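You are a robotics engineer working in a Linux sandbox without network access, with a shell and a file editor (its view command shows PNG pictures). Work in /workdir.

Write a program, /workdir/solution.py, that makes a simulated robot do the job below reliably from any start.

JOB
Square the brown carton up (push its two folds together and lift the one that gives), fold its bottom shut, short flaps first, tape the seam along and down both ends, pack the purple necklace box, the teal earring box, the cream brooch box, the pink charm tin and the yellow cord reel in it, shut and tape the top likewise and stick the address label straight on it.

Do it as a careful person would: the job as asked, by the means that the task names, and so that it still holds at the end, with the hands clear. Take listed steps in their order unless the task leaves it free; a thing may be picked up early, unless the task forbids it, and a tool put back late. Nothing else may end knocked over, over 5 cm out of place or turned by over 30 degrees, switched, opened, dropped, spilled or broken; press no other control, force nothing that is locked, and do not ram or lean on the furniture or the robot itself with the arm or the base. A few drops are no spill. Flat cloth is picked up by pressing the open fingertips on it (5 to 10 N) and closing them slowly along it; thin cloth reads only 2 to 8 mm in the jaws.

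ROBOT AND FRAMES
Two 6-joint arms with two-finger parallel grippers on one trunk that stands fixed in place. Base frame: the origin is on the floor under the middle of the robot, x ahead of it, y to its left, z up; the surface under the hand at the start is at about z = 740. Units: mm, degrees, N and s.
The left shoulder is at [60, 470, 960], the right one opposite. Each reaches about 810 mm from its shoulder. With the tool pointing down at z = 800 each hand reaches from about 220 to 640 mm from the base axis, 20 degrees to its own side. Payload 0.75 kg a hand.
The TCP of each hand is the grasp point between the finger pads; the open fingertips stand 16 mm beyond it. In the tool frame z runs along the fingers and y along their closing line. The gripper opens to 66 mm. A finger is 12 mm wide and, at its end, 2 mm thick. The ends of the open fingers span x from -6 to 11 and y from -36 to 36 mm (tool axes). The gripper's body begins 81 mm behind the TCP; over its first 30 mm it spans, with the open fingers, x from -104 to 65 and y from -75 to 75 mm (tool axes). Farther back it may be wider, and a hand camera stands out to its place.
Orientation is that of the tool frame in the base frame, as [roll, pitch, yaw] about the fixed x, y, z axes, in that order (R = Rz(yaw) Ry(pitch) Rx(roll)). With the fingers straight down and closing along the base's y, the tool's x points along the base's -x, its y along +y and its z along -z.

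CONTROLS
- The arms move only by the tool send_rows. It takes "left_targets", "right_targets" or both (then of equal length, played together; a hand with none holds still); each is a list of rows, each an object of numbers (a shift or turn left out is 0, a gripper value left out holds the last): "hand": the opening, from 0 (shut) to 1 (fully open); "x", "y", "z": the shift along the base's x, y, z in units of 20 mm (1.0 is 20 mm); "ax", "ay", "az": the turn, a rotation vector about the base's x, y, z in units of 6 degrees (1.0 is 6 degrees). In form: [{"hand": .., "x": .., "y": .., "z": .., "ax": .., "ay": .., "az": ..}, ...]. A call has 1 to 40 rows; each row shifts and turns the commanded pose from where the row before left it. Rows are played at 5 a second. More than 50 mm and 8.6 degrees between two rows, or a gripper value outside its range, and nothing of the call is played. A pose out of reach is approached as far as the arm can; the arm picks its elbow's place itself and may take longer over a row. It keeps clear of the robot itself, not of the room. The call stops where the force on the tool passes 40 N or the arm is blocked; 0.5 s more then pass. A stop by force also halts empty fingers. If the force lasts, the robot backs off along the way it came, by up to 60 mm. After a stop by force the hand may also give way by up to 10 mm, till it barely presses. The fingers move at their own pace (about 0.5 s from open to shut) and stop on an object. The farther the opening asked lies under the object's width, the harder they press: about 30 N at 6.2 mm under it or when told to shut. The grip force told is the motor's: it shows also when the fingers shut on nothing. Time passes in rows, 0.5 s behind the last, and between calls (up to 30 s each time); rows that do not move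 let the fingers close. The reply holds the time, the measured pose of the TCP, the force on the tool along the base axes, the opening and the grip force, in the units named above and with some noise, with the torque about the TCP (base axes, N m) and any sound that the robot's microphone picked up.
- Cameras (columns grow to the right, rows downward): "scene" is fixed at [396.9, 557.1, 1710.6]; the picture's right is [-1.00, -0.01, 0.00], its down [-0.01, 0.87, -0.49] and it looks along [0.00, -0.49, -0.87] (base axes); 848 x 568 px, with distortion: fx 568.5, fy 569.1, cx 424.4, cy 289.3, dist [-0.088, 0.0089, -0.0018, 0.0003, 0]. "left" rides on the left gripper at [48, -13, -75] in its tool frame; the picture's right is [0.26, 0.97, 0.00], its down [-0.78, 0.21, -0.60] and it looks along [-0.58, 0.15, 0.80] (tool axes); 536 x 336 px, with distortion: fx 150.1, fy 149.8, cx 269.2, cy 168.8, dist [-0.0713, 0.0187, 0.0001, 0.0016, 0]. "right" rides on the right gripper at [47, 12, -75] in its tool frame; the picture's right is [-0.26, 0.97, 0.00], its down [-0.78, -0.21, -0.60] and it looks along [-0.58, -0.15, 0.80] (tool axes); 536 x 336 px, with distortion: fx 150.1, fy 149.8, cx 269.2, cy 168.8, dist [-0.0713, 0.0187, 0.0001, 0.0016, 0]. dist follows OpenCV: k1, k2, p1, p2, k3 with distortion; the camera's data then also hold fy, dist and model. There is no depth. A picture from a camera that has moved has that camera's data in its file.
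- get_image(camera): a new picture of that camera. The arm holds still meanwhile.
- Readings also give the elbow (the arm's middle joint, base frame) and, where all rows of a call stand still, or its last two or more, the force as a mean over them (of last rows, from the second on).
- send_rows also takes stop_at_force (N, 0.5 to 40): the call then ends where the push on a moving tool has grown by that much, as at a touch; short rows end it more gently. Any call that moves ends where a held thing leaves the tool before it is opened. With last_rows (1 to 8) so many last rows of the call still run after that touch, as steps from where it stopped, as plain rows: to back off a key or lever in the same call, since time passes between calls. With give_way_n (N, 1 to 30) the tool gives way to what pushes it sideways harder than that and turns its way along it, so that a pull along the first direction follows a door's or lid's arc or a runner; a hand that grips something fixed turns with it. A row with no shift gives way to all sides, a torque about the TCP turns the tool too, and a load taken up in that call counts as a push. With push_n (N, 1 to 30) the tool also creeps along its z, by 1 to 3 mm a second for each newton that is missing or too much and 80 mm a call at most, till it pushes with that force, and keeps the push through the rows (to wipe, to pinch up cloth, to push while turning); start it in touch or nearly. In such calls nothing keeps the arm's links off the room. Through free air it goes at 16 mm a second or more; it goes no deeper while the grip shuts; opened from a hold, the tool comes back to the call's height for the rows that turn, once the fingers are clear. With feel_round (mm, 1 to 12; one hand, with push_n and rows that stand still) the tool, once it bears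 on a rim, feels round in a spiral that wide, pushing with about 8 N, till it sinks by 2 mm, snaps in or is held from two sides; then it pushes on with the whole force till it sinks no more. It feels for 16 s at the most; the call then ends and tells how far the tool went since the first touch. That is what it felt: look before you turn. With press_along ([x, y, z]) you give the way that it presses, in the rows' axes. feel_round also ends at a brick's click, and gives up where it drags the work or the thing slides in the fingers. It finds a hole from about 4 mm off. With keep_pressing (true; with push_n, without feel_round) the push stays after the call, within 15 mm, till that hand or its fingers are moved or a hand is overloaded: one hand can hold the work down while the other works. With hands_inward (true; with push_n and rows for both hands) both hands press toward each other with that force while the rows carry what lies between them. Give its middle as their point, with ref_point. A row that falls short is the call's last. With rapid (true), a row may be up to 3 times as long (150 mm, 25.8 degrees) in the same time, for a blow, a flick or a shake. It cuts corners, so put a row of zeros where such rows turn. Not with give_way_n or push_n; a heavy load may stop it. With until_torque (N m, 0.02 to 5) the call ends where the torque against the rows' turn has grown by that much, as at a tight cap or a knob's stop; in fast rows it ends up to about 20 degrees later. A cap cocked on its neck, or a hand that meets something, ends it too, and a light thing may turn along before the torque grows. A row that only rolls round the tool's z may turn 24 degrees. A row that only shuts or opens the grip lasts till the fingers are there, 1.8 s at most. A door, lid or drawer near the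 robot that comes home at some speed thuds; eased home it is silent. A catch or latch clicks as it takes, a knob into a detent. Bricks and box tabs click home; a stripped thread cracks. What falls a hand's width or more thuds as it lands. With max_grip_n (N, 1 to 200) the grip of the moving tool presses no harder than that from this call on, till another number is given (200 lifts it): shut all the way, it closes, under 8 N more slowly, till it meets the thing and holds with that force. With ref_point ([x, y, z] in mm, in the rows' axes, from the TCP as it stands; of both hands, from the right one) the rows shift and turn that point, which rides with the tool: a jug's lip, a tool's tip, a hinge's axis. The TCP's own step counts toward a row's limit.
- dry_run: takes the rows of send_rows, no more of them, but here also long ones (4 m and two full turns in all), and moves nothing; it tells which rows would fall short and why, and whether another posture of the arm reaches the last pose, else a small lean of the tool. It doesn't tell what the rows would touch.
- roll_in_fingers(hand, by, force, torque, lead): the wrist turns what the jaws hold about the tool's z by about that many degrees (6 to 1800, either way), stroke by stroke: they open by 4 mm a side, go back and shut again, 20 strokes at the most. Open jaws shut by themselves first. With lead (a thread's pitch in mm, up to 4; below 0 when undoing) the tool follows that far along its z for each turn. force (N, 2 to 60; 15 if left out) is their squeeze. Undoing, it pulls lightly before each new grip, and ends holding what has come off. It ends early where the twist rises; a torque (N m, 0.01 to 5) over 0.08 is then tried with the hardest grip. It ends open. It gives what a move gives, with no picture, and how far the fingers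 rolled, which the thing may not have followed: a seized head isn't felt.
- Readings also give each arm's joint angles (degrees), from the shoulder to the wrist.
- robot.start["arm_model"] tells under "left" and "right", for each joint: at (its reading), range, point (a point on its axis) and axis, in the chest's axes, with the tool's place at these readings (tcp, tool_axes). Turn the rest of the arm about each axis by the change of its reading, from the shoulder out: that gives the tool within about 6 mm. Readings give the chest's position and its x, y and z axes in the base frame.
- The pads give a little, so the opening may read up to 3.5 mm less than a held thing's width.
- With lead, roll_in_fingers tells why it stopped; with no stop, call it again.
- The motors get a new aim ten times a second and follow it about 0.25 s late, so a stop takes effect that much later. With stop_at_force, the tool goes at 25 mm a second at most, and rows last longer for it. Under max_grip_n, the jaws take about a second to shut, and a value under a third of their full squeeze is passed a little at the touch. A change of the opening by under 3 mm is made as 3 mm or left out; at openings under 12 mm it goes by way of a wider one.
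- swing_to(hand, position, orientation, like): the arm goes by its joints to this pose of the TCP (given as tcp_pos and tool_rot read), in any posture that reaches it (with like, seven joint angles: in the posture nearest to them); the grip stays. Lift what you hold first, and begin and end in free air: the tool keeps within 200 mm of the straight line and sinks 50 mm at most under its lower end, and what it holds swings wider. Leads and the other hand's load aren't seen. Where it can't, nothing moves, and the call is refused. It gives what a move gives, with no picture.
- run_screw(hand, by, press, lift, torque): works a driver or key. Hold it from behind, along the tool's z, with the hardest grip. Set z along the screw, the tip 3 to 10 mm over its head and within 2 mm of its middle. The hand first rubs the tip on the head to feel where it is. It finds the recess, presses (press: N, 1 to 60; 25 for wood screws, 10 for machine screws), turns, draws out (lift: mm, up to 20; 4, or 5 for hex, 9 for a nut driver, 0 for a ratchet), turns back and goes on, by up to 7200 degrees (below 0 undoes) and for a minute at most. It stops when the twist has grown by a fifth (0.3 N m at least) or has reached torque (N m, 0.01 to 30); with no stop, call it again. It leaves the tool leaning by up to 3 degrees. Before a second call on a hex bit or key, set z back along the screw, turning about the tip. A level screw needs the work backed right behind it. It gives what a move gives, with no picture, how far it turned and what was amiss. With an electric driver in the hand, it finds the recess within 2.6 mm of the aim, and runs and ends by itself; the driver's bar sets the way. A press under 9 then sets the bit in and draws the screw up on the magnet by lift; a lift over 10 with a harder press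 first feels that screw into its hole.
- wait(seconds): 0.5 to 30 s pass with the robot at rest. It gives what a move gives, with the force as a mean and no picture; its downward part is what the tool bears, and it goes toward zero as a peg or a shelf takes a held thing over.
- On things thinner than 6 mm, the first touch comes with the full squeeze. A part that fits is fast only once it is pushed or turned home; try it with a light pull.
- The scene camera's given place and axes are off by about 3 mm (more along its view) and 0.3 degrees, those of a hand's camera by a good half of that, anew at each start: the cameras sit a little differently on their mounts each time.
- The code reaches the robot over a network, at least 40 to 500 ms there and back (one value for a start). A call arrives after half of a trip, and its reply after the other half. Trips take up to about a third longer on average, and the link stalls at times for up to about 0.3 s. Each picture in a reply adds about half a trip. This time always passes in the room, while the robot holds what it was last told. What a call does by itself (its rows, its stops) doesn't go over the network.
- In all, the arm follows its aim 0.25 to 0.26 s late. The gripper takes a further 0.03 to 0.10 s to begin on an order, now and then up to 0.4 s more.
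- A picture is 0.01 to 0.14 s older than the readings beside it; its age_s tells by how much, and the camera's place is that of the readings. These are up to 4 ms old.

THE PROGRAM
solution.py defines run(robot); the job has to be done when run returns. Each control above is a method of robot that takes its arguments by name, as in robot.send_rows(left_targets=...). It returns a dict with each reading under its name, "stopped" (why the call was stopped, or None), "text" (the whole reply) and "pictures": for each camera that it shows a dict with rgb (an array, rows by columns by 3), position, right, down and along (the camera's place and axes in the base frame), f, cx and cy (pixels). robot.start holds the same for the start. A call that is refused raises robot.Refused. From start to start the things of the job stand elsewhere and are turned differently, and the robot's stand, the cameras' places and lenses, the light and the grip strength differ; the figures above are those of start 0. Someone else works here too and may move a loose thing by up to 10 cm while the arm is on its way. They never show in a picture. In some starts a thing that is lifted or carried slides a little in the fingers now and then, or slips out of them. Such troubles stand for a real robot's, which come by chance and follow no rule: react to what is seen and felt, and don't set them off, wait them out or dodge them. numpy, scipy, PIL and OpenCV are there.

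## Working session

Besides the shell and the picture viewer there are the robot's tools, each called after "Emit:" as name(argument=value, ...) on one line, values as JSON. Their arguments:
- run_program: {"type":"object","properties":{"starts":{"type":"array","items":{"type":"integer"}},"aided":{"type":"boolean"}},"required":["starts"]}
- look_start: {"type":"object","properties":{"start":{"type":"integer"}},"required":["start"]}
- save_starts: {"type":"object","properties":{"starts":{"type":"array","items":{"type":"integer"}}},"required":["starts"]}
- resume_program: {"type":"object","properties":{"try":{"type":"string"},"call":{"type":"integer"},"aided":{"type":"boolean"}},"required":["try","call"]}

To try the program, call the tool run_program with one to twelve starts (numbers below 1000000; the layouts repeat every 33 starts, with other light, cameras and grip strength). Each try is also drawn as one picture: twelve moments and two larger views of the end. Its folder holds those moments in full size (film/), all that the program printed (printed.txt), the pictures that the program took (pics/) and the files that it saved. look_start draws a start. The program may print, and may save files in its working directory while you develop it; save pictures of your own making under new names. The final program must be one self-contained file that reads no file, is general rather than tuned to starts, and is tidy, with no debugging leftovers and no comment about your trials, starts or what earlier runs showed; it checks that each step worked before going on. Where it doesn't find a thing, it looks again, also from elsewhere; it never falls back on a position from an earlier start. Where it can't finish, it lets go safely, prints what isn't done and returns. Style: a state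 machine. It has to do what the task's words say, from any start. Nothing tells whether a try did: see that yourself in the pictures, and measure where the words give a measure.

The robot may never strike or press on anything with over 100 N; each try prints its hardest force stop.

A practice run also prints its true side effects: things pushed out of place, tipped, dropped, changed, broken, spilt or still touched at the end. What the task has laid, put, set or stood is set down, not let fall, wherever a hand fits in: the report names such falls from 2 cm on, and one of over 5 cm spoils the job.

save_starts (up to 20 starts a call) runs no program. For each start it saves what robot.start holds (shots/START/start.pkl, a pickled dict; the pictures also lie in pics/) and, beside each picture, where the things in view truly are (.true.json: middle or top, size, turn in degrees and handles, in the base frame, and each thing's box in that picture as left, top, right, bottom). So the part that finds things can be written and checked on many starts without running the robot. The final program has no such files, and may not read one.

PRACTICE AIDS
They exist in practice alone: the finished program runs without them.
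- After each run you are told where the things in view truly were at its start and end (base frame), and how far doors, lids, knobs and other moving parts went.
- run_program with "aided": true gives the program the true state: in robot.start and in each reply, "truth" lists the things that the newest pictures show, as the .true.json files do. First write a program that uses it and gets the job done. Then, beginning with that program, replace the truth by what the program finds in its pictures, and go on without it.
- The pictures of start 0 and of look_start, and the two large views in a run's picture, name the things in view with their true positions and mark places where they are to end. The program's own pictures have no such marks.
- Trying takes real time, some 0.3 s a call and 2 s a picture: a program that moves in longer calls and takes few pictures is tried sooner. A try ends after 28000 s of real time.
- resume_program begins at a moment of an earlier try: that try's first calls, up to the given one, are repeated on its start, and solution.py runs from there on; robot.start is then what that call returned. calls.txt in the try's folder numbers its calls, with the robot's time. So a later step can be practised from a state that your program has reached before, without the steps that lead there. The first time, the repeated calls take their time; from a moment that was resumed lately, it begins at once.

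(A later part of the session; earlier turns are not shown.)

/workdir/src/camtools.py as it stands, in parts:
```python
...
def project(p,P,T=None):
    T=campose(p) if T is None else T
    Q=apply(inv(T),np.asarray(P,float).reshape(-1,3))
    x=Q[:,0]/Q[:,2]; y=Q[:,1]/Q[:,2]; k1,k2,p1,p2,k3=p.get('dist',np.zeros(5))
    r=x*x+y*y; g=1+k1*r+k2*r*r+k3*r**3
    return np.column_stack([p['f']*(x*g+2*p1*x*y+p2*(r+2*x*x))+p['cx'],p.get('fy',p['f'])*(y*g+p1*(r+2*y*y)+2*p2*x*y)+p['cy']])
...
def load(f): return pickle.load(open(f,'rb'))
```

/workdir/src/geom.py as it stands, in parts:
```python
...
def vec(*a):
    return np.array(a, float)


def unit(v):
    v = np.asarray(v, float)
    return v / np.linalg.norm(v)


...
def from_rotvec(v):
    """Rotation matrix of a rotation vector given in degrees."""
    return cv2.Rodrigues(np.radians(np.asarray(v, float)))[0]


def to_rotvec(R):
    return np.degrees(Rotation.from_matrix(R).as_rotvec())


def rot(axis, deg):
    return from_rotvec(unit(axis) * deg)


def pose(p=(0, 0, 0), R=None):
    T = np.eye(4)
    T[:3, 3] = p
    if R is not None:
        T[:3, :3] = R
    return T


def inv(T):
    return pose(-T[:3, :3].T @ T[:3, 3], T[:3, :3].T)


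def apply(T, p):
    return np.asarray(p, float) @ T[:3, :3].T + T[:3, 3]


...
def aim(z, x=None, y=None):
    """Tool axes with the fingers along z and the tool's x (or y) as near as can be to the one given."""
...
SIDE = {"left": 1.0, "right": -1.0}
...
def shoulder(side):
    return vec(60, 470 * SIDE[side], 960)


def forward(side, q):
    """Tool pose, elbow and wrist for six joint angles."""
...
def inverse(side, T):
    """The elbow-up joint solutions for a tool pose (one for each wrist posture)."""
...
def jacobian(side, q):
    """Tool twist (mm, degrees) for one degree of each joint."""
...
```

```bash
cd /workdir/src; cat > ../exp/a5.py <<'EOF'
import sys; sys.path.insert(0,'/workdir/src')
from camtools import *
np.set_printoptions(precision=1, suppress=True, linewidth=200)
log=load(f'/workdir/runs/008_start0/log.pkl')
ims=[]
print([ (t['name'],t.get('box')) for t in log[2]['left'][1]][:4])
for i in (0,2,5,8,11,14):
    p,tr=log[i]['left']; im=cv2.resize(p['rgb'][...,::-1],None,fx=1.5,fy=1.5,interpolation=cv2.INTER_CUBIC)
    for t in log[0]['left'][1]:
        if 'size' in t and len(t['size'])==3 and 'carton' not in t['name']:
            F=pose(t['centre'],rot(Z,t['yaw'])); s=np.array(t['size'])/2
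            c=np.array([[1,1,1],[1,-1,1],[-1,-1,1],[-1,1,1]])*s
            uv=project(p,apply(F,c))*1.5+0.25
            if abs(uv).max()<2000: cv2.polylines(im,[np.int32(uv*16)],True,(0,255,0),1,cv2.LINE_AA,4)
    ims.append(im)
cv2.imwrite('/workdir/v/m.png',np.vstack([np.hstack(ims[i:i+2]) for i in (0,2,4)]))
EOF
python3 ../exp/a5.py
```

```text
[('brown carton', None), ('purple necklace box', None), ('teal earring box', None), ('cream brooch box', None)]
```

View /workdir/v/m.png

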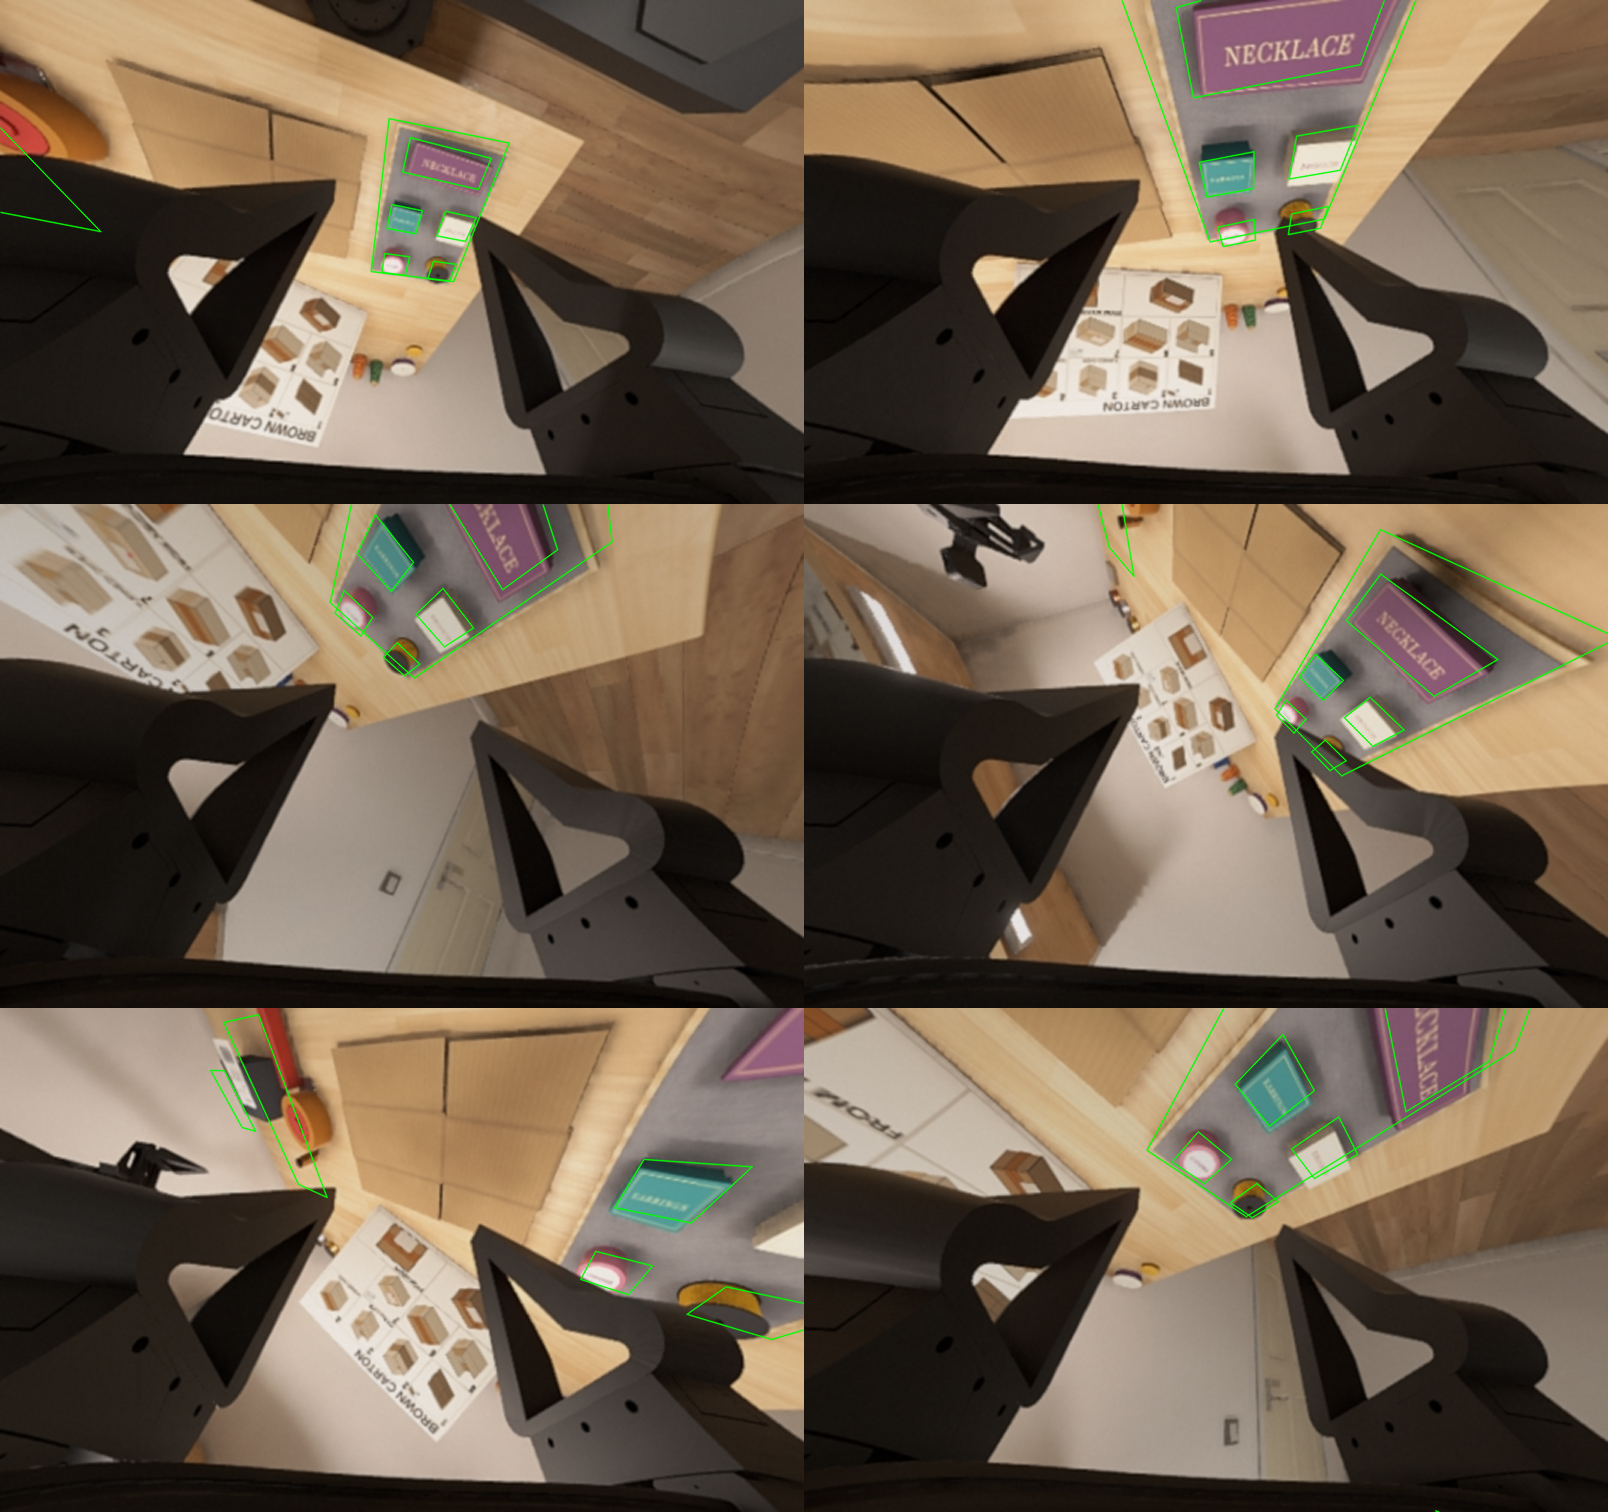

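```bash
cd /workdir/src; cat > vision0.py <<'EOF'
from geom import *

FINGER = np.array([[x, y, z] for z, xs, ys in ((16, (-4, 9), (0, 2)), (-36, (-27, 23), (3, 24)), (-75, (-27, 23), (5, 26)))
                   for x in xs for y in ys], float)


def finger_points(opening):
    return [(FINGER + [0, opening / 2, 0]) * [1, s, 1] for s in (1, -1)]


class View:
    """One picture with its lens, its place and the pixels that the robot hides."""

    def __init__(self, picture):
        self.rgb = np.ascontiguousarray(picture["rgb"], np.uint8)
        self.f = vec(picture["f"], picture.get("fy", picture["f"]))
        self.c = vec(picture["cx"], picture["cy"])
        self.dist = np.array(picture.get("dist", np.zeros(5)), float)
        u, _, vt = np.linalg.svd(np.column_stack([picture["right"], picture["down"], picture["along"]]))
        self.T = pose(picture["position"], u @ vt)
        self.h, self.w = self.rgb.shape[:2]
        self.free = np.ones((self.h, self.w), np.uint8)
        self.lab = cv2.GaussianBlur(cv2.cvtColor(self.rgb.astype(np.float32) / 255, cv2.COLOR_RGB2Lab), (0, 0), 0.6)

    def project(self, P, T=None):
        Q = apply(inv(self.T if T is None else T), P)
        z = np.maximum(Q[..., 2], 1.0)
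        x, y = Q[..., 0] / z, Q[..., 1] / z
        k1, k2, p1, p2, k3 = self.dist
        r = np.minimum(x * x + y * y, 5.0)
        g = 1 + r * (k1 + r * (k2 + r * k3))
        return np.stack([x * g + 2 * p1 * x * y + p2 * (r + 2 * x * x), y * g + p1 * (r + 2 * y * y) + 2 * p2 * x * y], -1) * self.f + self.c

    def rays(self, uv, T=None):
        K = np.array([[self.f[0], 0, self.c[0]], [0, self.f[1], self.c[1]], [0, 0, 1]])
        n = cv2.undistortPointsIter(np.asarray(uv, float).reshape(-1, 1, 2), K, self.dist, None, None, (3, 40, 1e-8))
        return np.column_stack([n.reshape(-1, 2), np.ones(len(n))]) @ (self.T if T is None else T)[:3, :3].T

    def on_level(self, uv, z):
        d = self.rays(uv)
        return self.T[:3, 3] + d * ((z - self.T[2, 3]) / d[:, 2])[:, None]

    def sees(self, uv, margin=3):
        u, v = np.round(np.clip(uv, -1e4, 1e4)).astype(int).T
        ok = (u >= margin) & (v >= margin) & (u < self.w - margin) & (v < self.h - margin)
        ok[ok] = self.free[v[ok], u[ok]] > 0
        return ok

    def sample(self, uv, image=None):
        uv = np.asarray(uv, np.float32)
        flat = uv.reshape(-1, uv.shape[-2], 2)
        out = cv2.remap(self.lab if image is None else image, flat[..., 0], flat[..., 1], cv2.INTER_LINEAR, borderMode=cv2.BORDER_REPLICATE)
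        return out.reshape(uv.shape[:-1] + out.shape[2:])

    def profiles(self, uv, normal, reach, step=0.5):
        """Colour gradient across each edge point, from -reach to reach pixels."""
        s = np.arange(-reach - 1, reach + 1 + step / 2, step)
        along = normal[:, ::-1] * [1, -1]
        line = uv[:, None] + normal[:, None] * s[None, :, None]
        colour = sum(self.sample(line + along[:, None] * k) for k in (-2, -1, 0, 1, 2)) / 5
        k = int(round(1 / step))
        return s[k:-k], (colour[:, 2 * k:] - colour[:, :-2 * k]) / 2
EOF
cat > ../exp/a6.py <<'EOF'
import sys; sys.path.insert(0,'/workdir/src')
from vision0 import *
import pickle
np.set_printoptions(precision=1, suppress=True, linewidth=200)
def tcp(r,h): return pose(r[h+'_tcp_pos'],Rotation.from_euler('xyz',r[h+'_tool_rot'],degrees=True).as_matrix())
def rect(F,sx,sy,z,step=8):
    c=np.array([[1,1],[1,-1],[-1,-1],[-1,1]])*[sx/2,sy/2]; P=[];D=[]
    for a,b in zip(c,np.roll(c,-1,0)):
        n=max(3,int(np.linalg.norm(b-a)/step))
        for s in (np.arange(n)+.5)/n: P.append([*(a+(b-a)*s),z]); D.append([*unit(b-a),0])
    return apply(F,P),np.array(D)@F[:3,:3].T
def circ(F,r,z,n=20):
    a=np.linspace(0,2*np.pi,n,endpoint=False)
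    return apply(F,np.c_[r*np.cos(a),r*np.sin(a),0*a+z]),np.c_[-np.sin(a),np.cos(a),0*a]@F[:3,:3].T
def model(T):
    E=[]
    for n in ('purple necklace box','teal earring box','cream brooch box','label feeder','address label'):
        t=T[n]; E.append(rect(pose(t['centre'],rot(Z,t['yaw'])),t['size'][0],t['size'][1],t['size'][2]/2,6))
    for n in ('pink charm tin','yellow cord reel'):
        t=T[n]; E.append(circ(pose(t['centre']),t['size'][0]/2,t['size'][2]/2))
    t=T['grey project board']; E.append(rect(pose(t['centre'],rot(Z,t['yaw'])),182,292,5.5))
    t=T['red tape gun']; G=pose(t['centre'],rot(Z,t['yaw']))
    E.append(circ(G@pose([38.5,9,0]),37.5,25,40)); E.append(circ(G@pose([141.5,-50,0]),12,28,10))
    t=T['brown carton']; C=pose(t['centre'],rot(Z,t['yaw']))
    E.append(rect(C@pose([75,0,0]),370,254,8))
    return np.vstack([e[0] for e in E]),np.vstack([e[1] for e in E])
def fit(v,P,D,T0,tool,draw=None):
    dark=(v.lab[...,0]<28).astype(np.uint8); n,l=cv2.connectedComponents(dark)
    m=np.isin(l,[k for k in np.unique(l[-5:]) if k>0]).astype(np.uint8)
    v.free=1-cv2.dilate(m,np.ones((9,9),np.uint8))
    def cam(x): return pose(tool+x[:3],from_rotvec(x[3:]))@pose(-tool)@T0
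    g=[cv2.Sobel(v.lab,cv2.CV_32F,*d,ksize=3)/8 for d in((1,0),(0,1))]
    mag=np.minimum(np.sqrt((g[0]**2+g[1]**2).sum(-1)),6); mag=cv2.GaussianBlur(mag,(0,0),1.0)*v.free
    rng=np.random.default_rng(0)
    uv=v.project(P,T0); ok=v.sees(uv,8)&(apply(inv(T0),P)[:,2]>50)
    if ok.sum()<60: return None
    mu=np.zeros(6); sd=vec(6,6,6,2.5,2.5,2.5); Cv=np.diag(sd**2)
    for it in range(8):
        xs=rng.multivariate_normal(mu,Cv,250); sc=np.array([v.sample(v.project(P[ok],cam(x))[None],mag).mean() for x in xs])
        e=xs[np.argsort(-sc)[:25]]; mu=e.mean(0); Cv=0.7*np.cov(e.T)+0.3*Cv
    x=mu
    for reach in (4,3,2,2):
        T=cam(x); uv=v.project(P,T); ok=v.sees(uv)&(apply(inv(T),P)[:,2]>50); Q=P[ok]; uv=uv[ok]
        t=v.project(Q+D[ok],T)-uv; t/=np.linalg.norm(t,axis=1)[:,None]; n=t[:,::-1]*[1,-1]
        s,gr=v.profiles(uv,n,reach,0.25); m=np.linalg.norm(gr,axis=-1); k=m.argmax(1); good=(k>0)&(k<len(s)-1)&(m.max(1)>2)
        tgt=uv+n*s[k][:,None]
        for i in range(4):
            r=((v.project(Q,cam(x))-tgt)*n).sum(1)
            J=np.array([((v.project(Q,cam(x+d*0.01))-tgt)*n).sum(1)-r for d in np.eye(6)]).T/0.01
            w=good/(1+(r/0.6)**2)/0.7**2; H=J.T@(J*w[:,None])+np.diag(1/(2*sd)**2)
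            x=x-np.linalg.solve(H,J.T@(w*r)+x/(2*sd)**2)
    if draw is not None:
        im=cv2.resize(v.rgb[...,::-1],None,fx=1.5,fy=1.5,interpolation=cv2.INTER_CUBIC)
        for p in v.project(Q,cam(x))*1.5+.25: cv2.circle(im,tuple(np.int32(p*16)),12,(0,255,0),-1,cv2.LINE_AA,4)
        draw.append(im)
    return x,np.sqrt(np.diag(np.linalg.inv(H))),(good&(abs(r)<1)).mean(),ok.sum(),np.linalg.inv(H)
if __name__=='__main__':
  out={}; ims=[]
  for st in (0,7,29):
    log=pickle.load(open(f'/workdir/runs/008_start{st}/log.pkl','rb'))
    T={t['name']:t for d in log if 'left' in d for h in SIDE for t in d[h][1]}
    P,D=model(T)
    for h in SIDE:
        for i,d in enumerate(log):
            if h not in d: continue
            v=View(d[h][0]); Tt=tcp(d['r'],h); res=fit(v,P,D,v.T,Tt[:3,3],ims if st==0 and h=='right' else None)
            if res is None: continue
            q=np.array(d['r'][h+'_joint angles'])[[0,1,3,4,5,6]]
            out[st,h,i]=dict(q=q,x=res[0],sd=res[1],cov=res[4],inl=res[2],n=res[3],T=Tt,tag=d['tag'],cmd=d['cmd'][h],cam=v.T)
            if st==0: print(h,i,q,res[0],res[1],'%.2f'%res[2],res[3])
  pickle.dump(out,open('/workdir/exp/hid.pkl','wb'))
  cv2.imwrite('/workdir/v/m.png',np.vstack([np.hstack(ims[i:i+4:2]) for i in (0,4,8)]))
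EOF
time python3 ../exp/a6.py
```

```text
left 0 [38.4 -1.7 93.2  0.1 89.3 38.3] [-1.4 -5.9  8.3 -1.1  0.5  3.7] [0.9 0.6 0.7 0.1 0.2 0. ] 0.87 375
left 2 [ 41.5   1.9 119.7 -23.3  45.9  33.2] [-2.8 -1.2  4.9 -2.7  0.2  4.4] [0.3 0.6 0.4 0.2 0.1 0.1] 0.78 272
left 3 [ 44.6   4.8 117.5 -26.3  48.5  36. ] [-2.9 -3.1  3.5 -2.1  0.   4.5] [0.3 0.4 0.4 0.1 0.1 0.1] 0.76 285
left 5 [ 39.9 -27.4 136.8 -37.5  46.8  92.1] [-6.7  2.8  4.9 -3.6  0.6  3.1] [0.6 0.9 0.7 0.2 0.2 0.1] 0.83 241
left 6 [ 42.1 -25.9 140.1 -39.9  43.6  88.3] [-6.6  2.1  5.5 -3.4  0.9  3.2] [0.5 0.8 0.6 0.2 0.2 0.1] 0.82 271
left 8 [ 12.2 -40.8 145.3  51.3  37.9  -9.4] [ 1.6  3.  12.3 -2.8  2.1  3.7] [0.8 0.7 0.6 0.1 0.2 0.1] 0.76 355
left 9 [ 14.8 -44.3 143.3  54.5  40.8 -12.5] [ 1.4  1.2 12.6 -2.7  2.4  3.5] [0.7 0.5 0.6 0.1 0.1 0.1] 0.78 380
left 11 [ 28.1   2.9 109.7  41.2  44.6 -14.2] [ 5.5  3.6  6.8 -2.1  2.2  4.2] [0.5 0.3 0.4 0.1 0.1 0. ] 0.71 414
left 12 [ 25.3   1.6 106.5  38.5  42.1 -17.3] [ 3.1  1.4  9.4 -2.2  1.8  4. ] [0.7 0.5 0.7 0.1 0.2 0. ] 0.71 335
left 14 [ 37.8  22.4  81.7 -25.3  72.8  76.1] [-2.9 -0.1  6.1 -2.7 -0.4  3.4] [0.6 0.6 0.4 0.2 0.1 0.1] 0.76 255
left 15 [ 35.   21.5  83.7 -22.6  70.4  79.1] [-2.1  0.1  6.2 -2.7 -0.3  3.5] [0.5 0.7 0.4 0.2 0.1 0.1] 0.74 257
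left 17 [ -19.6    0.4  133.1   58.5   79.4 -108.7] [ 4.6  4.   6.7 -1.2  1.3  4.4] [0.3 0.2 0.4 0.  0.1 0.1] 0.63 564
left 18 [ -17.     2.2  136.    61.4   82.6 -111.7] [ 6.2  2.9  5.3 -0.8  1.7  4.4] [0.4 0.3 0.4 0.  0.1 0.1] 0.60 520
left 20 [ 13.1 -21.4 127.1  47.9  66.   -6.5] [ 4.8 -0.2 11.7 -1.5  2.3  4. ] [0.7 0.5 0.8 0.1 0.1 0. ] 0.75 479
left 21 [ 10.5 -19.6 129.3  50.6  63.1  -9.1] [ 4.7  0.9 12.1 -1.4  2.2  4.1] [0.6 0.4 0.7 0.1 0.1 0. ] 0.74 504
left 23 [ 14.2   8.3 117.   43.   55.5 -69.8] [ 4.7 -0.5  9.3 -1.   1.5  4.9] [0.3 0.2 0.3 0.1 0.1 0.1] 0.72 284
left 24 [ 16.9   7.  118.9  45.5  53.1 -67.5] [ 4.3 -0.5  9.3 -0.9  1.5  4.9] [0.3 0.2 0.3 0.1 0.1 0.1] 0.76 275
left 26 [ 60.8  -1.4 109.1 -26.4  68.4 106.5] [-2.9 -4.1  4.9 -1.7  1.5  4.1] [0.9 0.8 1.2 0.1 0.2 0.1] 0.74 330
left 27 [ 63.7  -4.3 111.2 -23.6  65.8 104. ] [ 1.4 -6.4  6.6 -1.4  2.3  4.7] [0.8 0.9 1.7 0.1 0.3 0.1] 0.80 304
left 29 [ 38.1  26.1  78.5 -12.4  78.7  35.6] [ 0.  -2.4  6.8 -2.1  0.   4. ] [0.8 0.6 0.6 0.2 0.2 0.1] 0.71 234
left 30 [ 34.9  25.6  75.1 -15.   76.3  32.3] [-1.6 -4.4  4.4 -1.6 -0.5  3.4] [0.8 0.7 0.6 0.2 0.2 0.1] 0.77 217
left 32 [ -7.4   3.7 135.3  49.9  70.9 -63.9] [ 5.5  3.4  9.  -0.2  1.8  4.7] [0.5 0.4 0.6 0.1 0.1 0.1] 0.63 286
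left 33 [-10.2   0.8 138.1  52.8  73.8 -61. ] [11.   4.6  8.2 -0.2  2.3  4.5] [0.8 0.4 0.7 0.1 0.1 0.1] 0.59 339
left 35 [ 25.6  26.6  85.8  31.4  54.6 -13.6] [ 2.8  2.1  5.4 -2.2  0.3  4.1] [0.4 0.3 0.4 0.1 0.2 0. ] 0.62 333
left 36 [ 28.7  29.6  87.7  33.9  51.9 -15.9] [ 7.2  4.1  1.5 -2.2  1.2  4.2] [0.4 0.2 0.3 0.  0.1 0. ] 0.74 301
left 38 [39.8 35.4 69.  -5.2 81.6 97.4] [-4.1  3.1  6.5 -2.4 -0.3  3.3] [0.7 0.5 0.4 0.1 0.2 0.1] 0.73 236
left 39 [42.8 38.5 65.7 -2.3 84.8 94.7] [-4.7  3.7  4.9 -1.7  0.1  2.8] [0.7 0.5 0.5 0.1 0.2 0.1] 0.74 239
left 41 [ 35.    2.  110.6 -20.2  50.3  68.6] [-3.1  0.3  6.9 -2.9  0.3  3.8] [0.5 0.7 0.3 0.2 0.1 0.1] 0.78 289
left 42 [ 37.2  -0.7 108.3 -22.8  52.5  70.5] [-4.2 -0.5  7.  -2.9  0.3  3.5] [0.7 0.9 0.4 0.2 0.1 0.1] 0.79 278
left 44 [12.2 18.7 97.4 20.8 43.5 -0.2] [ 2.5  2.1 10.1 -1.8  0.4  4.4] [0.6 0.4 0.3 0.1 0.2 0.1] 0.77 184
left 45 [15.1 17.9 99.  17.8 40.8  3. ] [ 1.5  1.6  9.3 -1.9  0.1  4.4] [0.5 0.4 0.3 0.1 0.2 0.1] 0.77 188
left 47 [29.7 11.7 81.2 -2.1 73.7 28.8] [-2.3 -5.3  7.4 -1.7 -0.1  3.5] [1.1 0.6 0.4 0.1 0.2 0.1] 0.85 297
left 48 [32.6 12.6 78.4 -5.  76.5 26.6] [-3.4 -5.1  5.5 -1.7 -0.4  3.3] [0.9 0.6 0.4 0.1 0.2 0. ] 0.84 300
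right 0 [54.3 28.2 63.5 -0.1 89.1 54.3] [-3.6  2.5  2.6  3.7  1.6 -2.9] [0.5 0.6 0.3 0.1 0.1 0. ] 0.78 267
right 2 [ -4.7  -3.7 117.3  30.6  81.5 -34.3] [ 3.8  2.8  5.4  2.7 -0.9 -4.7] [0.5 0.3 1.  0.1 0.2 0. ] 0.66 369
right 3 [ -2.   -6.  114.4  28.1  78.9 -31.6] [ 2.8  3.1  7.8  3.  -0.8 -4.5] [0.6 0.3 0.6 0.1 0.2 0. ] 0.70 458
right 5 [20.3 10.6 82.4 -3.  82.2 52.2] [ 5.7  5.4  0.7  3.6  0.5 -3.4] [1.8 1.  0.4 0.2 0.4 0.1] 0.78 208
right 6 [17.5 13.5 84.5 -5.9 85.7 55. ] [ 0.8  8.  -1.2  2.6 -1.  -3.3] [1.4 0.9 0.3 0.2 0.4 0.1] 0.80 191
right 8 [ 11.9  30.5  70.8  58.7  88.  -59.6] [ 1.3 -9.3 14.6  3.2  1.2 -4.1] [1.6 0.4 1.2 0.1 0.2 0.1] 0.77 387
right 9 [ 14.7  30.3  72.5  56.1  91.4 -62.5] [ 5.7 -4.2 10.4  3.2  1.6 -3.9] [1.4 0.3 0.8 0.1 0.2 0.1] 0.75 401
right 11 [ 5.6 15.7 87.4 40.4 65.1 18.1] [10.8 -1.2  7.8  2.9  1.2 -5.2] [1.6 0.8 0.6 0.2 0.4 0.1] 0.89 162
right 12 [ 8.3 12.6 90.5 43.1 61.9 21.2] [-6.6 -5.9  8.5  4.2 -2.8 -3.6] [1.5 0.7 0.7 0.1 0.3 0.1] 0.67 189
right 14 [ 23.5  -0.5 107.6 -26.5  58.   13.8] [ 1.4  4.1 -2.1  4.2  0.8 -3.2] [1.4 0.7 0.4 0.1 0.4 0.1] 0.76 138
right 15 [ 26.7  -3.7 110.5 -24.4  61.2  17. ] [-1.   6.4 -2.   3.8  0.3 -3.3] [1.4 0.6 0.4 0.1 0.4 0.1] 0.75 166
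right 17 [ 48.4  -8.7 136.5 -50.7  26.8  97.1] [-7.1  5.6 13.7 -0.5  5.2 -0.8] [1.  0.7 0.7 0.1 0.3 0.2] 0.41 203
right 18 [ 45.9 -11.9 139.4 -48.7  30.   95. ] [-2.6  4.   9.4  0.5  4.2 -0.7] [1.1 1.3 0.8 0.2 0.3 0.2] 0.44 167
right 23 [ 16.1  -5.3 111.2  -3.2  46.3 -10. ] [ 2.1 -0.8  2.6  4.8  0.1 -3.5] [0.9 0.3 0.6 0.1 0.2 0.1] 0.72 243
right 24 [ 18.7  -4.2 109.2  -0.6  49.3  -7. ] [ 0.3  1.1  0.2  4.8 -0.5 -3.4] [0.7 0.3 0.6 0.1 0.2 0. ] 0.70 293
right 26 [ 43.9  25.2  65.7 -16.   94.2  23.5] [-3.9  6.9 -0.3  3.8  0.7 -2.5] [1.  0.5 0.3 0.1 0.2 0. ] 0.72 264
right 27 [ 46.9  28.3  62.7 -13.2  91.7  26.4] [-4.4  5.5  1.4  4.   0.9 -2.5] [0.7 0.4 0.2 0.1 0.2 0. ] 0.73 297
right 29 [ 51.1  19.2  95.5 -46.5  52.9  29.6] [ 2.3 15.4  1.7 -0.1  8.  -2.1] [1.7 0.7 1.5 0.2 0.6 0.1] 0.39 106
right 30 [ 48.4  16.1  98.5 -43.7  50.2  27. ] [ 8.5 14.4 11.8  0.4 10.5 -1.8] [1.8 0.8 1.2 0.2 0.5 0.2] 0.41 113
right 32 [ 45.3  25.8  85.7 -26.4  63.9  74.3] [-6.3  4.7 -2.   4.   0.5 -2.7] [1.  0.4 0.6 0.1 0.2 0.1] 0.66 190
right 33 [ 42.4  28.7  82.7 -23.6  66.9  77.4] [-5.2  5.9 -2.3  3.7  0.1 -2.8] [0.9 0.5 0.5 0.2 0.3 0.1] 0.61 158
right 35 [  1.6  -6.4 122.4  72.1  61.5 -74.4] [ 5.9 -9.   6.   3.6  0.8 -4.4] [1.  0.3 1.2 0.1 0.2 0.1] 0.74 294
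right 36 [  4.2  -9.5 125.2  74.7  58.8 -71.4] [ 6.5 -9.4  5.9  3.7  1.  -4.4] [1.  0.4 1.1 0.1 0.2 0.1] 0.73 284
right 38 [ -2.7  12.8 108.4  47.9  67.9 -94.5] [ 4.3 -3.7 -0.7  3.6 -1.2 -4.1] [0.5 0.2 0.6 0.1 0.2 0.1] 0.67 357
right 39 [ -5.6  15.5 105.6  44.8  70.8 -97.3] [ 8.3 -1.6  2.5  2.2  3.   2.4] [0.9 0.6 1.2 0.1 0.2 0.1] 0.31 376
right 41 [ 10.6  32.7  69.4  30.   80.3 -11.3] [ 2.8 -0.2  6.   3.6 -0.3 -4.1] [0.5 0.2 0.4 0.  0.1 0. ] 0.73 368
right 42 [13.6 32.1 66.8 32.7 77.3 -8.6] [ 1.9 -1.2  7.7  3.9 -0.2 -4. ] [0.6 0.2 0.4 0.1 0.2 0. ] 0.80 328
right 44 [  1.8   1.8 125.9  71.9  31.2 -99.2] [  3.  -10.1  -0.1   3.4  -0.2  -5. ] [0.9 0.5 0.9 0.1 0.1 0.1] 0.68 325
right 45 [   4.6   -1.2  128.7   68.7   28.3 -102.2] [10.6 -9.8  1.2  2.6  4.4  3.5] [1.3 0.8 1.5 0.1 0.2 0.1] 0.35 466
right 47 [ 38.4  -2.2 111.    0.8  57.4  -2.1] [-4.5  3.9  4.8  4.4  0.8 -3.5] [0.7 0.7 0.6 0.1 0.2 0.1] 0.74 260
right 48 [ 41.4  -5.3 113.3   3.1  54.8   1.5] [-5.8  6.1  5.2  4.   0.8 -3.8] [0.5 0.6 0.4 0.1 0.1 0.1] 0.75 295
real	0m25.563s
user	0m25.556s
sys	0m0.363s
```

```bash
cd /workdir/src; cat > ../exp/a7.py <<'EOF'
import sys; sys.path.insert(0,'/workdir/src')
from geom import *
import pickle
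from scipy.optimize import least_squares
np.set_printoptions(precision=1, suppress=True, linewidth=200)
D=pickle.load(open('/workdir/exp/hid.pkl','rb'))
def grav(h,q):
    T,e,w=forward(h,q); J=jacobian(h,q); ax=J[3:].T; s=shoulder(h)
    m=[((s+e)/2,0.8,1),((e+w)/2,0.9,2),(w+T[:3,2]*90-T[:3,0]*15,0.9,5)]
    pts=[s,s,e,w,w,w]
    return np.array([sum(ax[j]@np.cross((c-pts[j])/1000,-Z*9.81*k) for c,k,last in m if j<=last) for j in range(6)])
def basis(h,d,kinds):
    q=d['q']; J=jacobian(h,q); R=d['T'][:3,:3]; B=[];S=[]
    if 'off' in kinds: B+=list(J.T); S+=[2]*6
    if 'tool' in kinds:
        B+=[np.r_[R[:,i],0,0,0] for i in range(3)]+[np.r_[0,0,0,R[:,i]] for i in range(3)]; S+=[4]*3+[3]*3
    g=grav(h,q)
    if 'flex' in kinds: B+=[J[:,j]*g[j] for j in (1,2,3,4)]; S+=[.3,.5,2,2]
    if 'dir' in kinds:
        e=inverse(h,d['cmd'])[0]-q; B+=[J[:,j]*np.clip(e[j]*3,-1,1) for j in range(6)]; S+=[.5]*6
    if 'base' in kinds: B+=[np.r_[np.eye(3)[i],0,0,0] for i in range(3)]+[np.r_[np.radians(np.cross(a,d['T'][:3,3]-shoulder(h))),a] for a in (X,Y)]; S+=[4]*3+[1,1]
    if 'gain' in kinds: B+=[J[:,j]*(q[j]-[25,0,100,0,60,0][j])/57 for j in range(6)]; S+=[1]*6
    return np.array(B).T,np.array(S)
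for kinds in (['off'],['tool'],['off','tool'],['off','tool','flex'],['off','tool','dir'],['off','tool','base'],['off','tool','gain']):
    print(kinds)
    for st in (0,7,29):
        for h in SIDE:
            ds=[d for k,d in D.items() if k[:2]==(st,h) and d['inl']>0.6]
            Bs=[basis(h,d,kinds)[0] for d in ds]; S=basis(h,ds[0],kinds)[1]
            Ls=[np.linalg.cholesky(np.linalg.inv(4*d['cov']+np.diag([1,1,1,.04,.04,.04]))).T for d in ds]
            f=lambda p:np.concatenate([L@(B@p-d['x']) for B,L,d in zip(Bs,Ls,ds)]+[p/S])
            s=least_squares(f,0*S,loss='soft_l1'); r=np.array([B@s.x-d['x'] for B,d in zip(Bs,ds)])
            print('  ',st,h,len(ds),'cost %.1f'%(s.cost/len(ds)),1.48*np.median(abs(r),0),s.x)
EOF
python3 ../exp/a7.py
```

```text
['off']
   0 left 32 cost 5.4 [1.7 2.8 3.  0.7 0.4 0.4] [-0.8 -1.1  0.5  1.9 -0.5  2.8]
   0 right 25 cost 5.0 [4.1 3.4 2.5 0.6 0.6 0.4] [-1.1 -1.   1.   3.6 -1.7  1.7]
   7 left 31 cost 6.4 [2.9 5.1 2.6 0.2 1.1 0.4] [-1.3  1.5 -2.4  1.2  4.  -2.2]
   7 right 28 cost 4.9 [5.  3.6 2.3 0.8 1.3 0.3] [ 0.1  0.7 -0.9 -1.3  1.3 -1. ]
   29 left 32 cost 6.4 [4.  3.7 5.1 0.3 1.  0.2] [-0.9  1.3 -2.1  0.6  4.4 -5.2]
   29 right 26 cost 6.1 [6.2 2.8 3.6 0.8 1.3 0.5] [-0.6  0.3 -0.6  1.2  1.  -4.6]
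['tool']
   0 left 32 cost 13.2 [5.4 3.4 2.1 0.5 1.5 0.9] [-0.4 -1.9 -6.5  0.6 -0.9 -4.2]
   0 right 25 cost 21.6 [11.6  3.6  3.4  1.3  3.1  1.1] [ 4.7  5.8 -3.5 -2.3 -3.1  3.4]
   7 left 31 cost 24.4 [2.5 6.8 4.4 3.3 1.1 0.7] [-4.6  3.6  0.9 -0.9  2.5  0.8]
   7 right 28 cost 11.8 [4.1 2.3 3.4 1.1 2.  0.5] [-3.  -3.9  0.4  0.8  1.3 -1.3]
   29 left 32 cost 25.4 [3.4 9.5 3.7 2.7 0.9 0.9] [-2.5  3.  -0.6 -0.   3.1  4.2]
   29 right 26 cost 9.7 [6.  2.2 3.7 1.4 1.3 0.6] [-0.2 -1.9 -2.6 -0.7  0.3 -3.8]
['off', 'tool']
   0 left 32 cost 2.9 [1.6 2.3 2.4 0.5 0.4 0.3] [-0.5 -0.4  0.4  2.  -0.6  0.8 -2.2 -0.4 -5.3 -0.6 -0.3 -2.2]
   0 right 25 cost 3.0 [2.2 1.5 2.4 0.3 0.5 0.3] [-1.1 -0.   0.1  3.2 -1.2  0.5  3.7  1.9 -3.  -0.3 -0.8  1.2]
   7 left 31 cost 3.5 [1.5 3.  2.  0.3 0.6 0.4] [-0.8  1.  -1.2  1.5  3.5 -0.5 -9.1  0.9 -1.2 -0.3  0.   1.3]
   7 right 28 cost 4.1 [3.3 2.5 3.2 0.6 0.7 0.2] [ 0.1  0.9 -0.6 -1.4  1.2 -0.3 -3.3 -0.6 -2.4 -0.2  0.1 -0.6]
   29 left 32 cost 5.0 [3.3 3.6 4.5 0.3 0.5 0.2] [-0.5  0.7 -1.1  0.6  3.9 -1.2 -7.2  1.8 -0.5  0.1  0.2  3.7]
   29 right 26 cost 5.0 [4.9 1.7 2.5 0.4 0.8 0.4] [-0.5  0.8 -0.6  1.1  1.  -1.1 -2.2 -1.6 -3.8 -0.4 -0.1 -3.4]
['off', 'tool', 'flex']
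   0 left 32 cost 2.7 [1.3 2.2 1.9 0.5 0.5 0.3] [-0.4 -0.5  1.2  2.  -0.7  0.8 -1.6  0.1 -5.5 -0.7 -0.1 -2.2  0.  -0.2 -0.6 -0.2]
   0 right 25 cost 2.9 [2.3 1.4 2.2 0.3 0.3 0.4] [-1.1  0.1  0.3  3.3 -1.2  0.5  3.6  1.9 -2.8 -0.2 -0.8  1.2 -0.  -0.   0.2 -0.5]
   7 left 31 cost 2.9 [1.8 2.8 1.7 0.2 0.5 0.4] [-0.8  1.7 -1.1  1.5  3.5 -0.5 -7.7  0.6 -1.1 -0.4  0.2  1.4 -0.1 -0.1 -0.6 -0.2]
   7 right 28 cost 3.5 [2.6 2.4 2.1 0.6 0.4 0.3] [ 0.2  1.9 -0.8 -1.4  1.2 -0.2 -2.1 -0.9 -3.5 -0.1  0.3 -0.5 -0.1 -0.  -0.9 -0.6]
   29 left 32 cost 3.7 [2.3 3.3 2.6 0.3 0.6 0.1] [-0.7  2.4 -0.8  0.6  4.2 -1.1 -4.2  1.6 -0.4 -0.   0.2  3.9 -0.2 -0.3 -0.6  0.2]
   29 right 26 cost 4.7 [5.2 1.6 2.5 0.3 0.8 0.3] [-0.5  1.4  0.2  1.1  1.  -1.1 -1.  -1.8 -4.4 -0.3  0.1 -3.3 -0.1 -0.3 -0.6 -0.3]
['off', 'tool', 'dir']
   0 left 32 cost 2.9 [1.6 2.3 2.4 0.5 0.4 0.3] [-0.5 -0.4  0.4  2.  -0.6  0.8 -2.2 -0.4 -5.2 -0.6 -0.3 -2.2 -0.   0.   0.  -0.  -0.  -0. ]
   0 right 25 cost 2.9 [2.  1.5 2.2 0.3 0.4 0.3] [-1.1 -0.   0.2  3.3 -1.3  0.5  3.4  1.8 -3.4 -0.3 -0.8  1.2  0.   0.   0.   0.1  0.   0.1]
   7 left 31 cost 3.3 [1.7 3.  2.1 0.2 0.6 0.3] [-0.8  0.9 -1.1  1.4  3.6 -0.5 -9.3  0.4 -0.6 -0.2  0.1  1.3 -0.2 -0.   0.1 -0.   0.  -0.1]
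   7 right 28 cost 3.9 [2.9 2.1 3.  0.5 0.6 0.3] [ 0.1  0.9 -0.8 -1.4  1.3 -0.2 -3.  -0.8 -1.9 -0.2  0.2 -0.5 -0.1  0.   0.  -0.1 -0.  -0.3]
   29 left 32 cost 4.7 [2.7 3.7 4.5 0.3 0.6 0.1] [-0.6  0.7 -1.1  0.6  4.1 -1.2 -6.7  1.4  0.3  0.   0.2  3.7 -0.1  0.   0.2 -0.1  0.  -0.2]
   29 right 26 cost 4.8 [4.8 1.4 2.6 0.4 0.7 0.4] [-0.4  0.7 -0.8  1.1  1.1 -1.1 -2.3 -1.9 -2.9 -0.3 -0.  -3.3 -0.2 -0.   0.  -0.2 -0.  -0.3]
['off', 'tool', 'base']
   0 left 32 cost 2.4 [1.1 1.8 2.  0.5 0.4 0.2] [-0.7  0.5  0.   2.  -0.8  0.8 -2.5  0.6 -3.6 -0.3 -0.1 -2.  -4.  -1.   4.1  0.1 -0.4]
   0 right 25 cost 2.4 [1.4 1.7 1.9 0.3 0.4 0.3] [-1.1 -0.  -0.5  3.  -1.1  0.5  1.9  2.9 -2.4  0.1 -0.7  1.2 -4.1 -1.3 -0.7  0.3  0.6]
   7 left 31 cost 2.1 [1.2 1.1 1.9 0.2 0.5 0.3] [-1.   0.4 -0.2  1.6  3.4 -0.5 -5.1  1.6 -1.3  0.2 -0.1  1.4  6.7 -4.5  4.8  0.4  0. ]
   7 right 28 cost 2.8 [2.3 1.7 2.2 0.5 0.4 0.3] [ 0.5  0.6  0.3 -1.3  1.  -0.2  0.5 -0.3 -2.4 -0.2 -0.1 -0.4  8.9 -0.7  3.3  0.1 -0.1]
   29 left 32 cost 2.5 [2.1 2.  2.2 0.2 0.4 0.2] [-0.7 -0.4  0.3  0.6  4.  -1.2 -0.4  2.4 -1.7  0.2 -0.   3.9 12.2 -6.2  2.5 -0.   0.2]
   29 right 26 cost 4.4 [4.9 1.5 2.4 0.4 0.8 0.4] [-0.3  0.3 -0.2  1.1  0.9 -1.1  0.7 -1.1 -2.8 -0.2 -0.3 -3.4  5.7 -0.6  4.9  0.1  0.7]
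['off', 'tool', 'gain']
   0 left 32 cost 2.8 [2.  2.3 2.2 0.5 0.5 0.3] [-0.5 -0.6  0.3  1.9 -0.5  0.8 -2.1 -0.2 -4.5 -0.6 -0.2 -2.2  0.3  0.4  0.2  0.1  0.2 -0.1]
   0 right 25 cost 2.6 [2.4 1.4 2.1 0.4 0.3 0.3] [-1.  -0.1  0.1  3.2 -1.1  0.5  2.7  2.  -2.4 -0.3 -0.9  1.3  0.5  0.2  0.3 -0.1  0.5  0.2]
   7 left 31 cost 2.7 [1.5 2.6 1.7 0.3 0.5 0.4] [-0.9  1.3 -1.6  1.5  3.5 -0.5 -6.9  0.7 -1.5 -0.4  0.2  1.4 -0.5 -0.5  0.2  0.3  0.2 -0.2]
   7 right 28 cost 3.6 [2.3 2.4 2.2 0.6 0.4 0.3] [ 0.2  1.4 -1.  -1.4  1.3 -0.2 -2.4 -1.1 -3.6 -0.2  0.1 -0.5 -0.2 -0.3  0.4  0.3  0.5 -0.1]
   29 left 32 cost 3.6 [2.2 2.7 2.7 0.4 0.6 0.2] [-0.7  1.4 -2.1  0.6  4.3 -1.1 -2.4  1.7 -0.3 -0.1  0.3  3.9 -0.6 -0.7  0.4  0.3  0.1 -0.3]
   29 right 26 cost 4.7 [5.2 1.6 2.3 0.4 0.8 0.3] [-0.5  0.9 -0.9  1.1  1.1 -1.1 -1.8 -2.1 -3.5 -0.3 -0.1 -3.3  0.1  0.3  0.6  0.1  0.6 -0.1]
```

```bash
cd /workdir/src; cat > ../exp/a8.py <<'EOF'
import sys; sys.path.insert(0,'/workdir/src')
from camtools import *
from scipy.optimize import least_squares
np.set_printoptions(precision=2, suppress=True, linewidth=200)
def tcp(r,h): return pose(r[h+'_tcp_pos'],Rotation.from_euler('xyz',r[h+'_tool_rot'],degrees=True).as_matrix())
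def grav(h,q):
    T,e,w=forward(h,q); J=jacobian(h,q); ax=J[3:].T; s=shoulder(h)
    m=[((s+e)/2,0.8,1),((e+w)/2,0.9,2),(w+T[:3,2]*90-T[:3,0]*15,0.9,5)]
    pts=[s,s,e,w,w,w]
    return np.array([sum(ax[j]@np.cross((c-pts[j])/1000,-Z*9.81*k) for c,k,last in m if j<=last) for j in range(6)])
for st in (0,7,29):
    log=load(f'/workdir/runs/008_start{st}/log.pkl')
    for h in SIDE:
        rows=[]
        for i,d in enumerate(log):
            if d['tag'] not in('small','still'): continue
            prev=log[i-1] if d['tag']=='small' else log[i-2]
            qc=inverse(h,d['cmd'][h])[0]; dq=qc-inverse(h,prev['cmd'][h])[0]
            qm=inverse(h,tcp(d['r'],h))[0]
            rows.append((qc,qm,np.sign(dq),abs(dq)>2.5,grav(h,qm),np.linalg.inv(jacobian(h,qm)),d['cmd'][h][:3,:3],d['tag']))
        def f(p,mask=True):
            out=[]
            for qc,qm,s,ok,g,Ji,R,tag in rows:
                e=qc+Ji@np.r_[p[:3],R@p[3:6]]-qm
                out.append((e-s*(p[6:12]+p[18:24]*abs(g))-p[12:18]*g)*ok)
            return np.r_[np.ravel(out),p[12:]*0.3,p[:6]*0.02]
        s=least_squares(f,np.zeros(24),loss='soft_l1',f_scale=0.2); r=s.fun[:len(rows)*6].reshape(-1,6)
        print(st,h,'init',s.x[:6],'fric',s.x[6:12],'grav',s.x[13:17],'loadfr',s.x[19:23],'res',r.std(0), 'still',r[::2].std(0))
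        print('      start', log[0]['r'][h+'_tcp_pos']+s.x[:3], to_rotvec(tcp(log[0]['r'],h)[:3,:3]@from_rotvec(s.x[3:6])@aim(-Z,x=-X).T), 'g',np.mean([abs(r[4]) for r in rows],0))
EOF
python3 ../exp/a8.py
```

```text
0 left init [ 0.39  0.01  5.92  0.67 -0.83  0.03] fric [ 0.12  0.28 -0.03 -0.01  0.19  0.25] grav [-0.16 -0.12 -0.32 -0.51] loadfr [ 0.11  0.12  0.38 -0.2 ] res [0.17 0.16 0.21 0.15 0.2  0.25] still [0.16 0.16 0.2  0.13 0.21 0.22]
      start [ 332.99  253.31 1059.92] [-0.27 -0.23 -0.13] g [0.   5.49 3.81 0.33 0.23 0.04]
0 right init [ 1.25  0.22 11.19 -1.23 -0.83 -0.04] fric [ 0.15  0.5  -0.69  0.24  0.25  0.24] grav [-0.16 -0.14 -0.6  -0.08] loadfr [ 0.09  0.3  -0.15 -0.25] res [0.1  0.16 0.16 0.28 0.2  0.3 ] still [0.12 0.18 0.16 0.29 0.19 0.36]
      start [348.25 -70.88 998.79] [ 0.53 -0.43  0.04] g [0.   6.29 3.94 0.35 0.17 0.04]
7 left init [-0.26 -0.08  6.53  0.31 -1.01  0.07] fric [ 0.09  0.42 -0.06  0.14  0.26  0.11] grav [-0.16 -0.09 -0.25 -0.31] loadfr [ 0.09  0.15  0.16 -0.22] res [0.14 0.15 0.2  0.19 0.16 0.22] still [0.17 0.19 0.22 0.24 0.16 0.23]
      start [ 422.44  353.42 1049.73] [-0.11 -0.21 -0.07] g [0.   5.49 3.81 0.33 0.23 0.04]
7 right init [ 1.53 -0.11 10.63 -1.21 -0.91 -0.02] fric [ 0.16  0.36  0.55 -0.11  0.23  0.17] grav [-0.16 -0.16 -0.76 -0.23] loadfr [ 0.1  -0.01  0.65 -0.01] res [0.14 0.12 0.22 0.21 0.18 0.25] still [0.16 0.13 0.23 0.21 0.22 0.28]
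      start [ 342.13  -96.71 1024.33] [ 0.41 -0.31  0.13] g [0.   6.29 3.93 0.35 0.16 0.04]
29 left init [ 0.68 -0.56  6.43  0.56 -1.06  0.08] fric [ 0.18  0.64 -0.06  0.1   0.16  0.16] grav [-0.17 -0.11 -0.48 -0.6 ] loadfr [ 0.06  0.12  0.35 -0.11] res [0.12 0.14 0.2  0.17 0.18 0.25] still [0.13 0.13 0.16 0.2  0.16 0.25]
      start [ 371.58  296.84 1030.43] [-0.16 -0.56 -0.09] g [0.   5.5  3.81 0.33 0.23 0.04]
29 right init [ 0.71 -0.37  9.26 -1.1  -0.7  -0.07] fric [ 0.18  0.41 -0.2   0.06  0.32  0.17] grav [-0.16 -0.12 -0.44 -0.13] loadfr [ 0.1   0.16  0.19 -0.35] res [0.09 0.12 0.19 0.19 0.17 0.22] still [0.11 0.1  0.16 0.19 0.17 0.26]
      start [ 345.41  -81.57 1018.56] [ 0.5  -0.2   0.07] g [0.   6.29 3.93 0.35 0.16 0.04]
```

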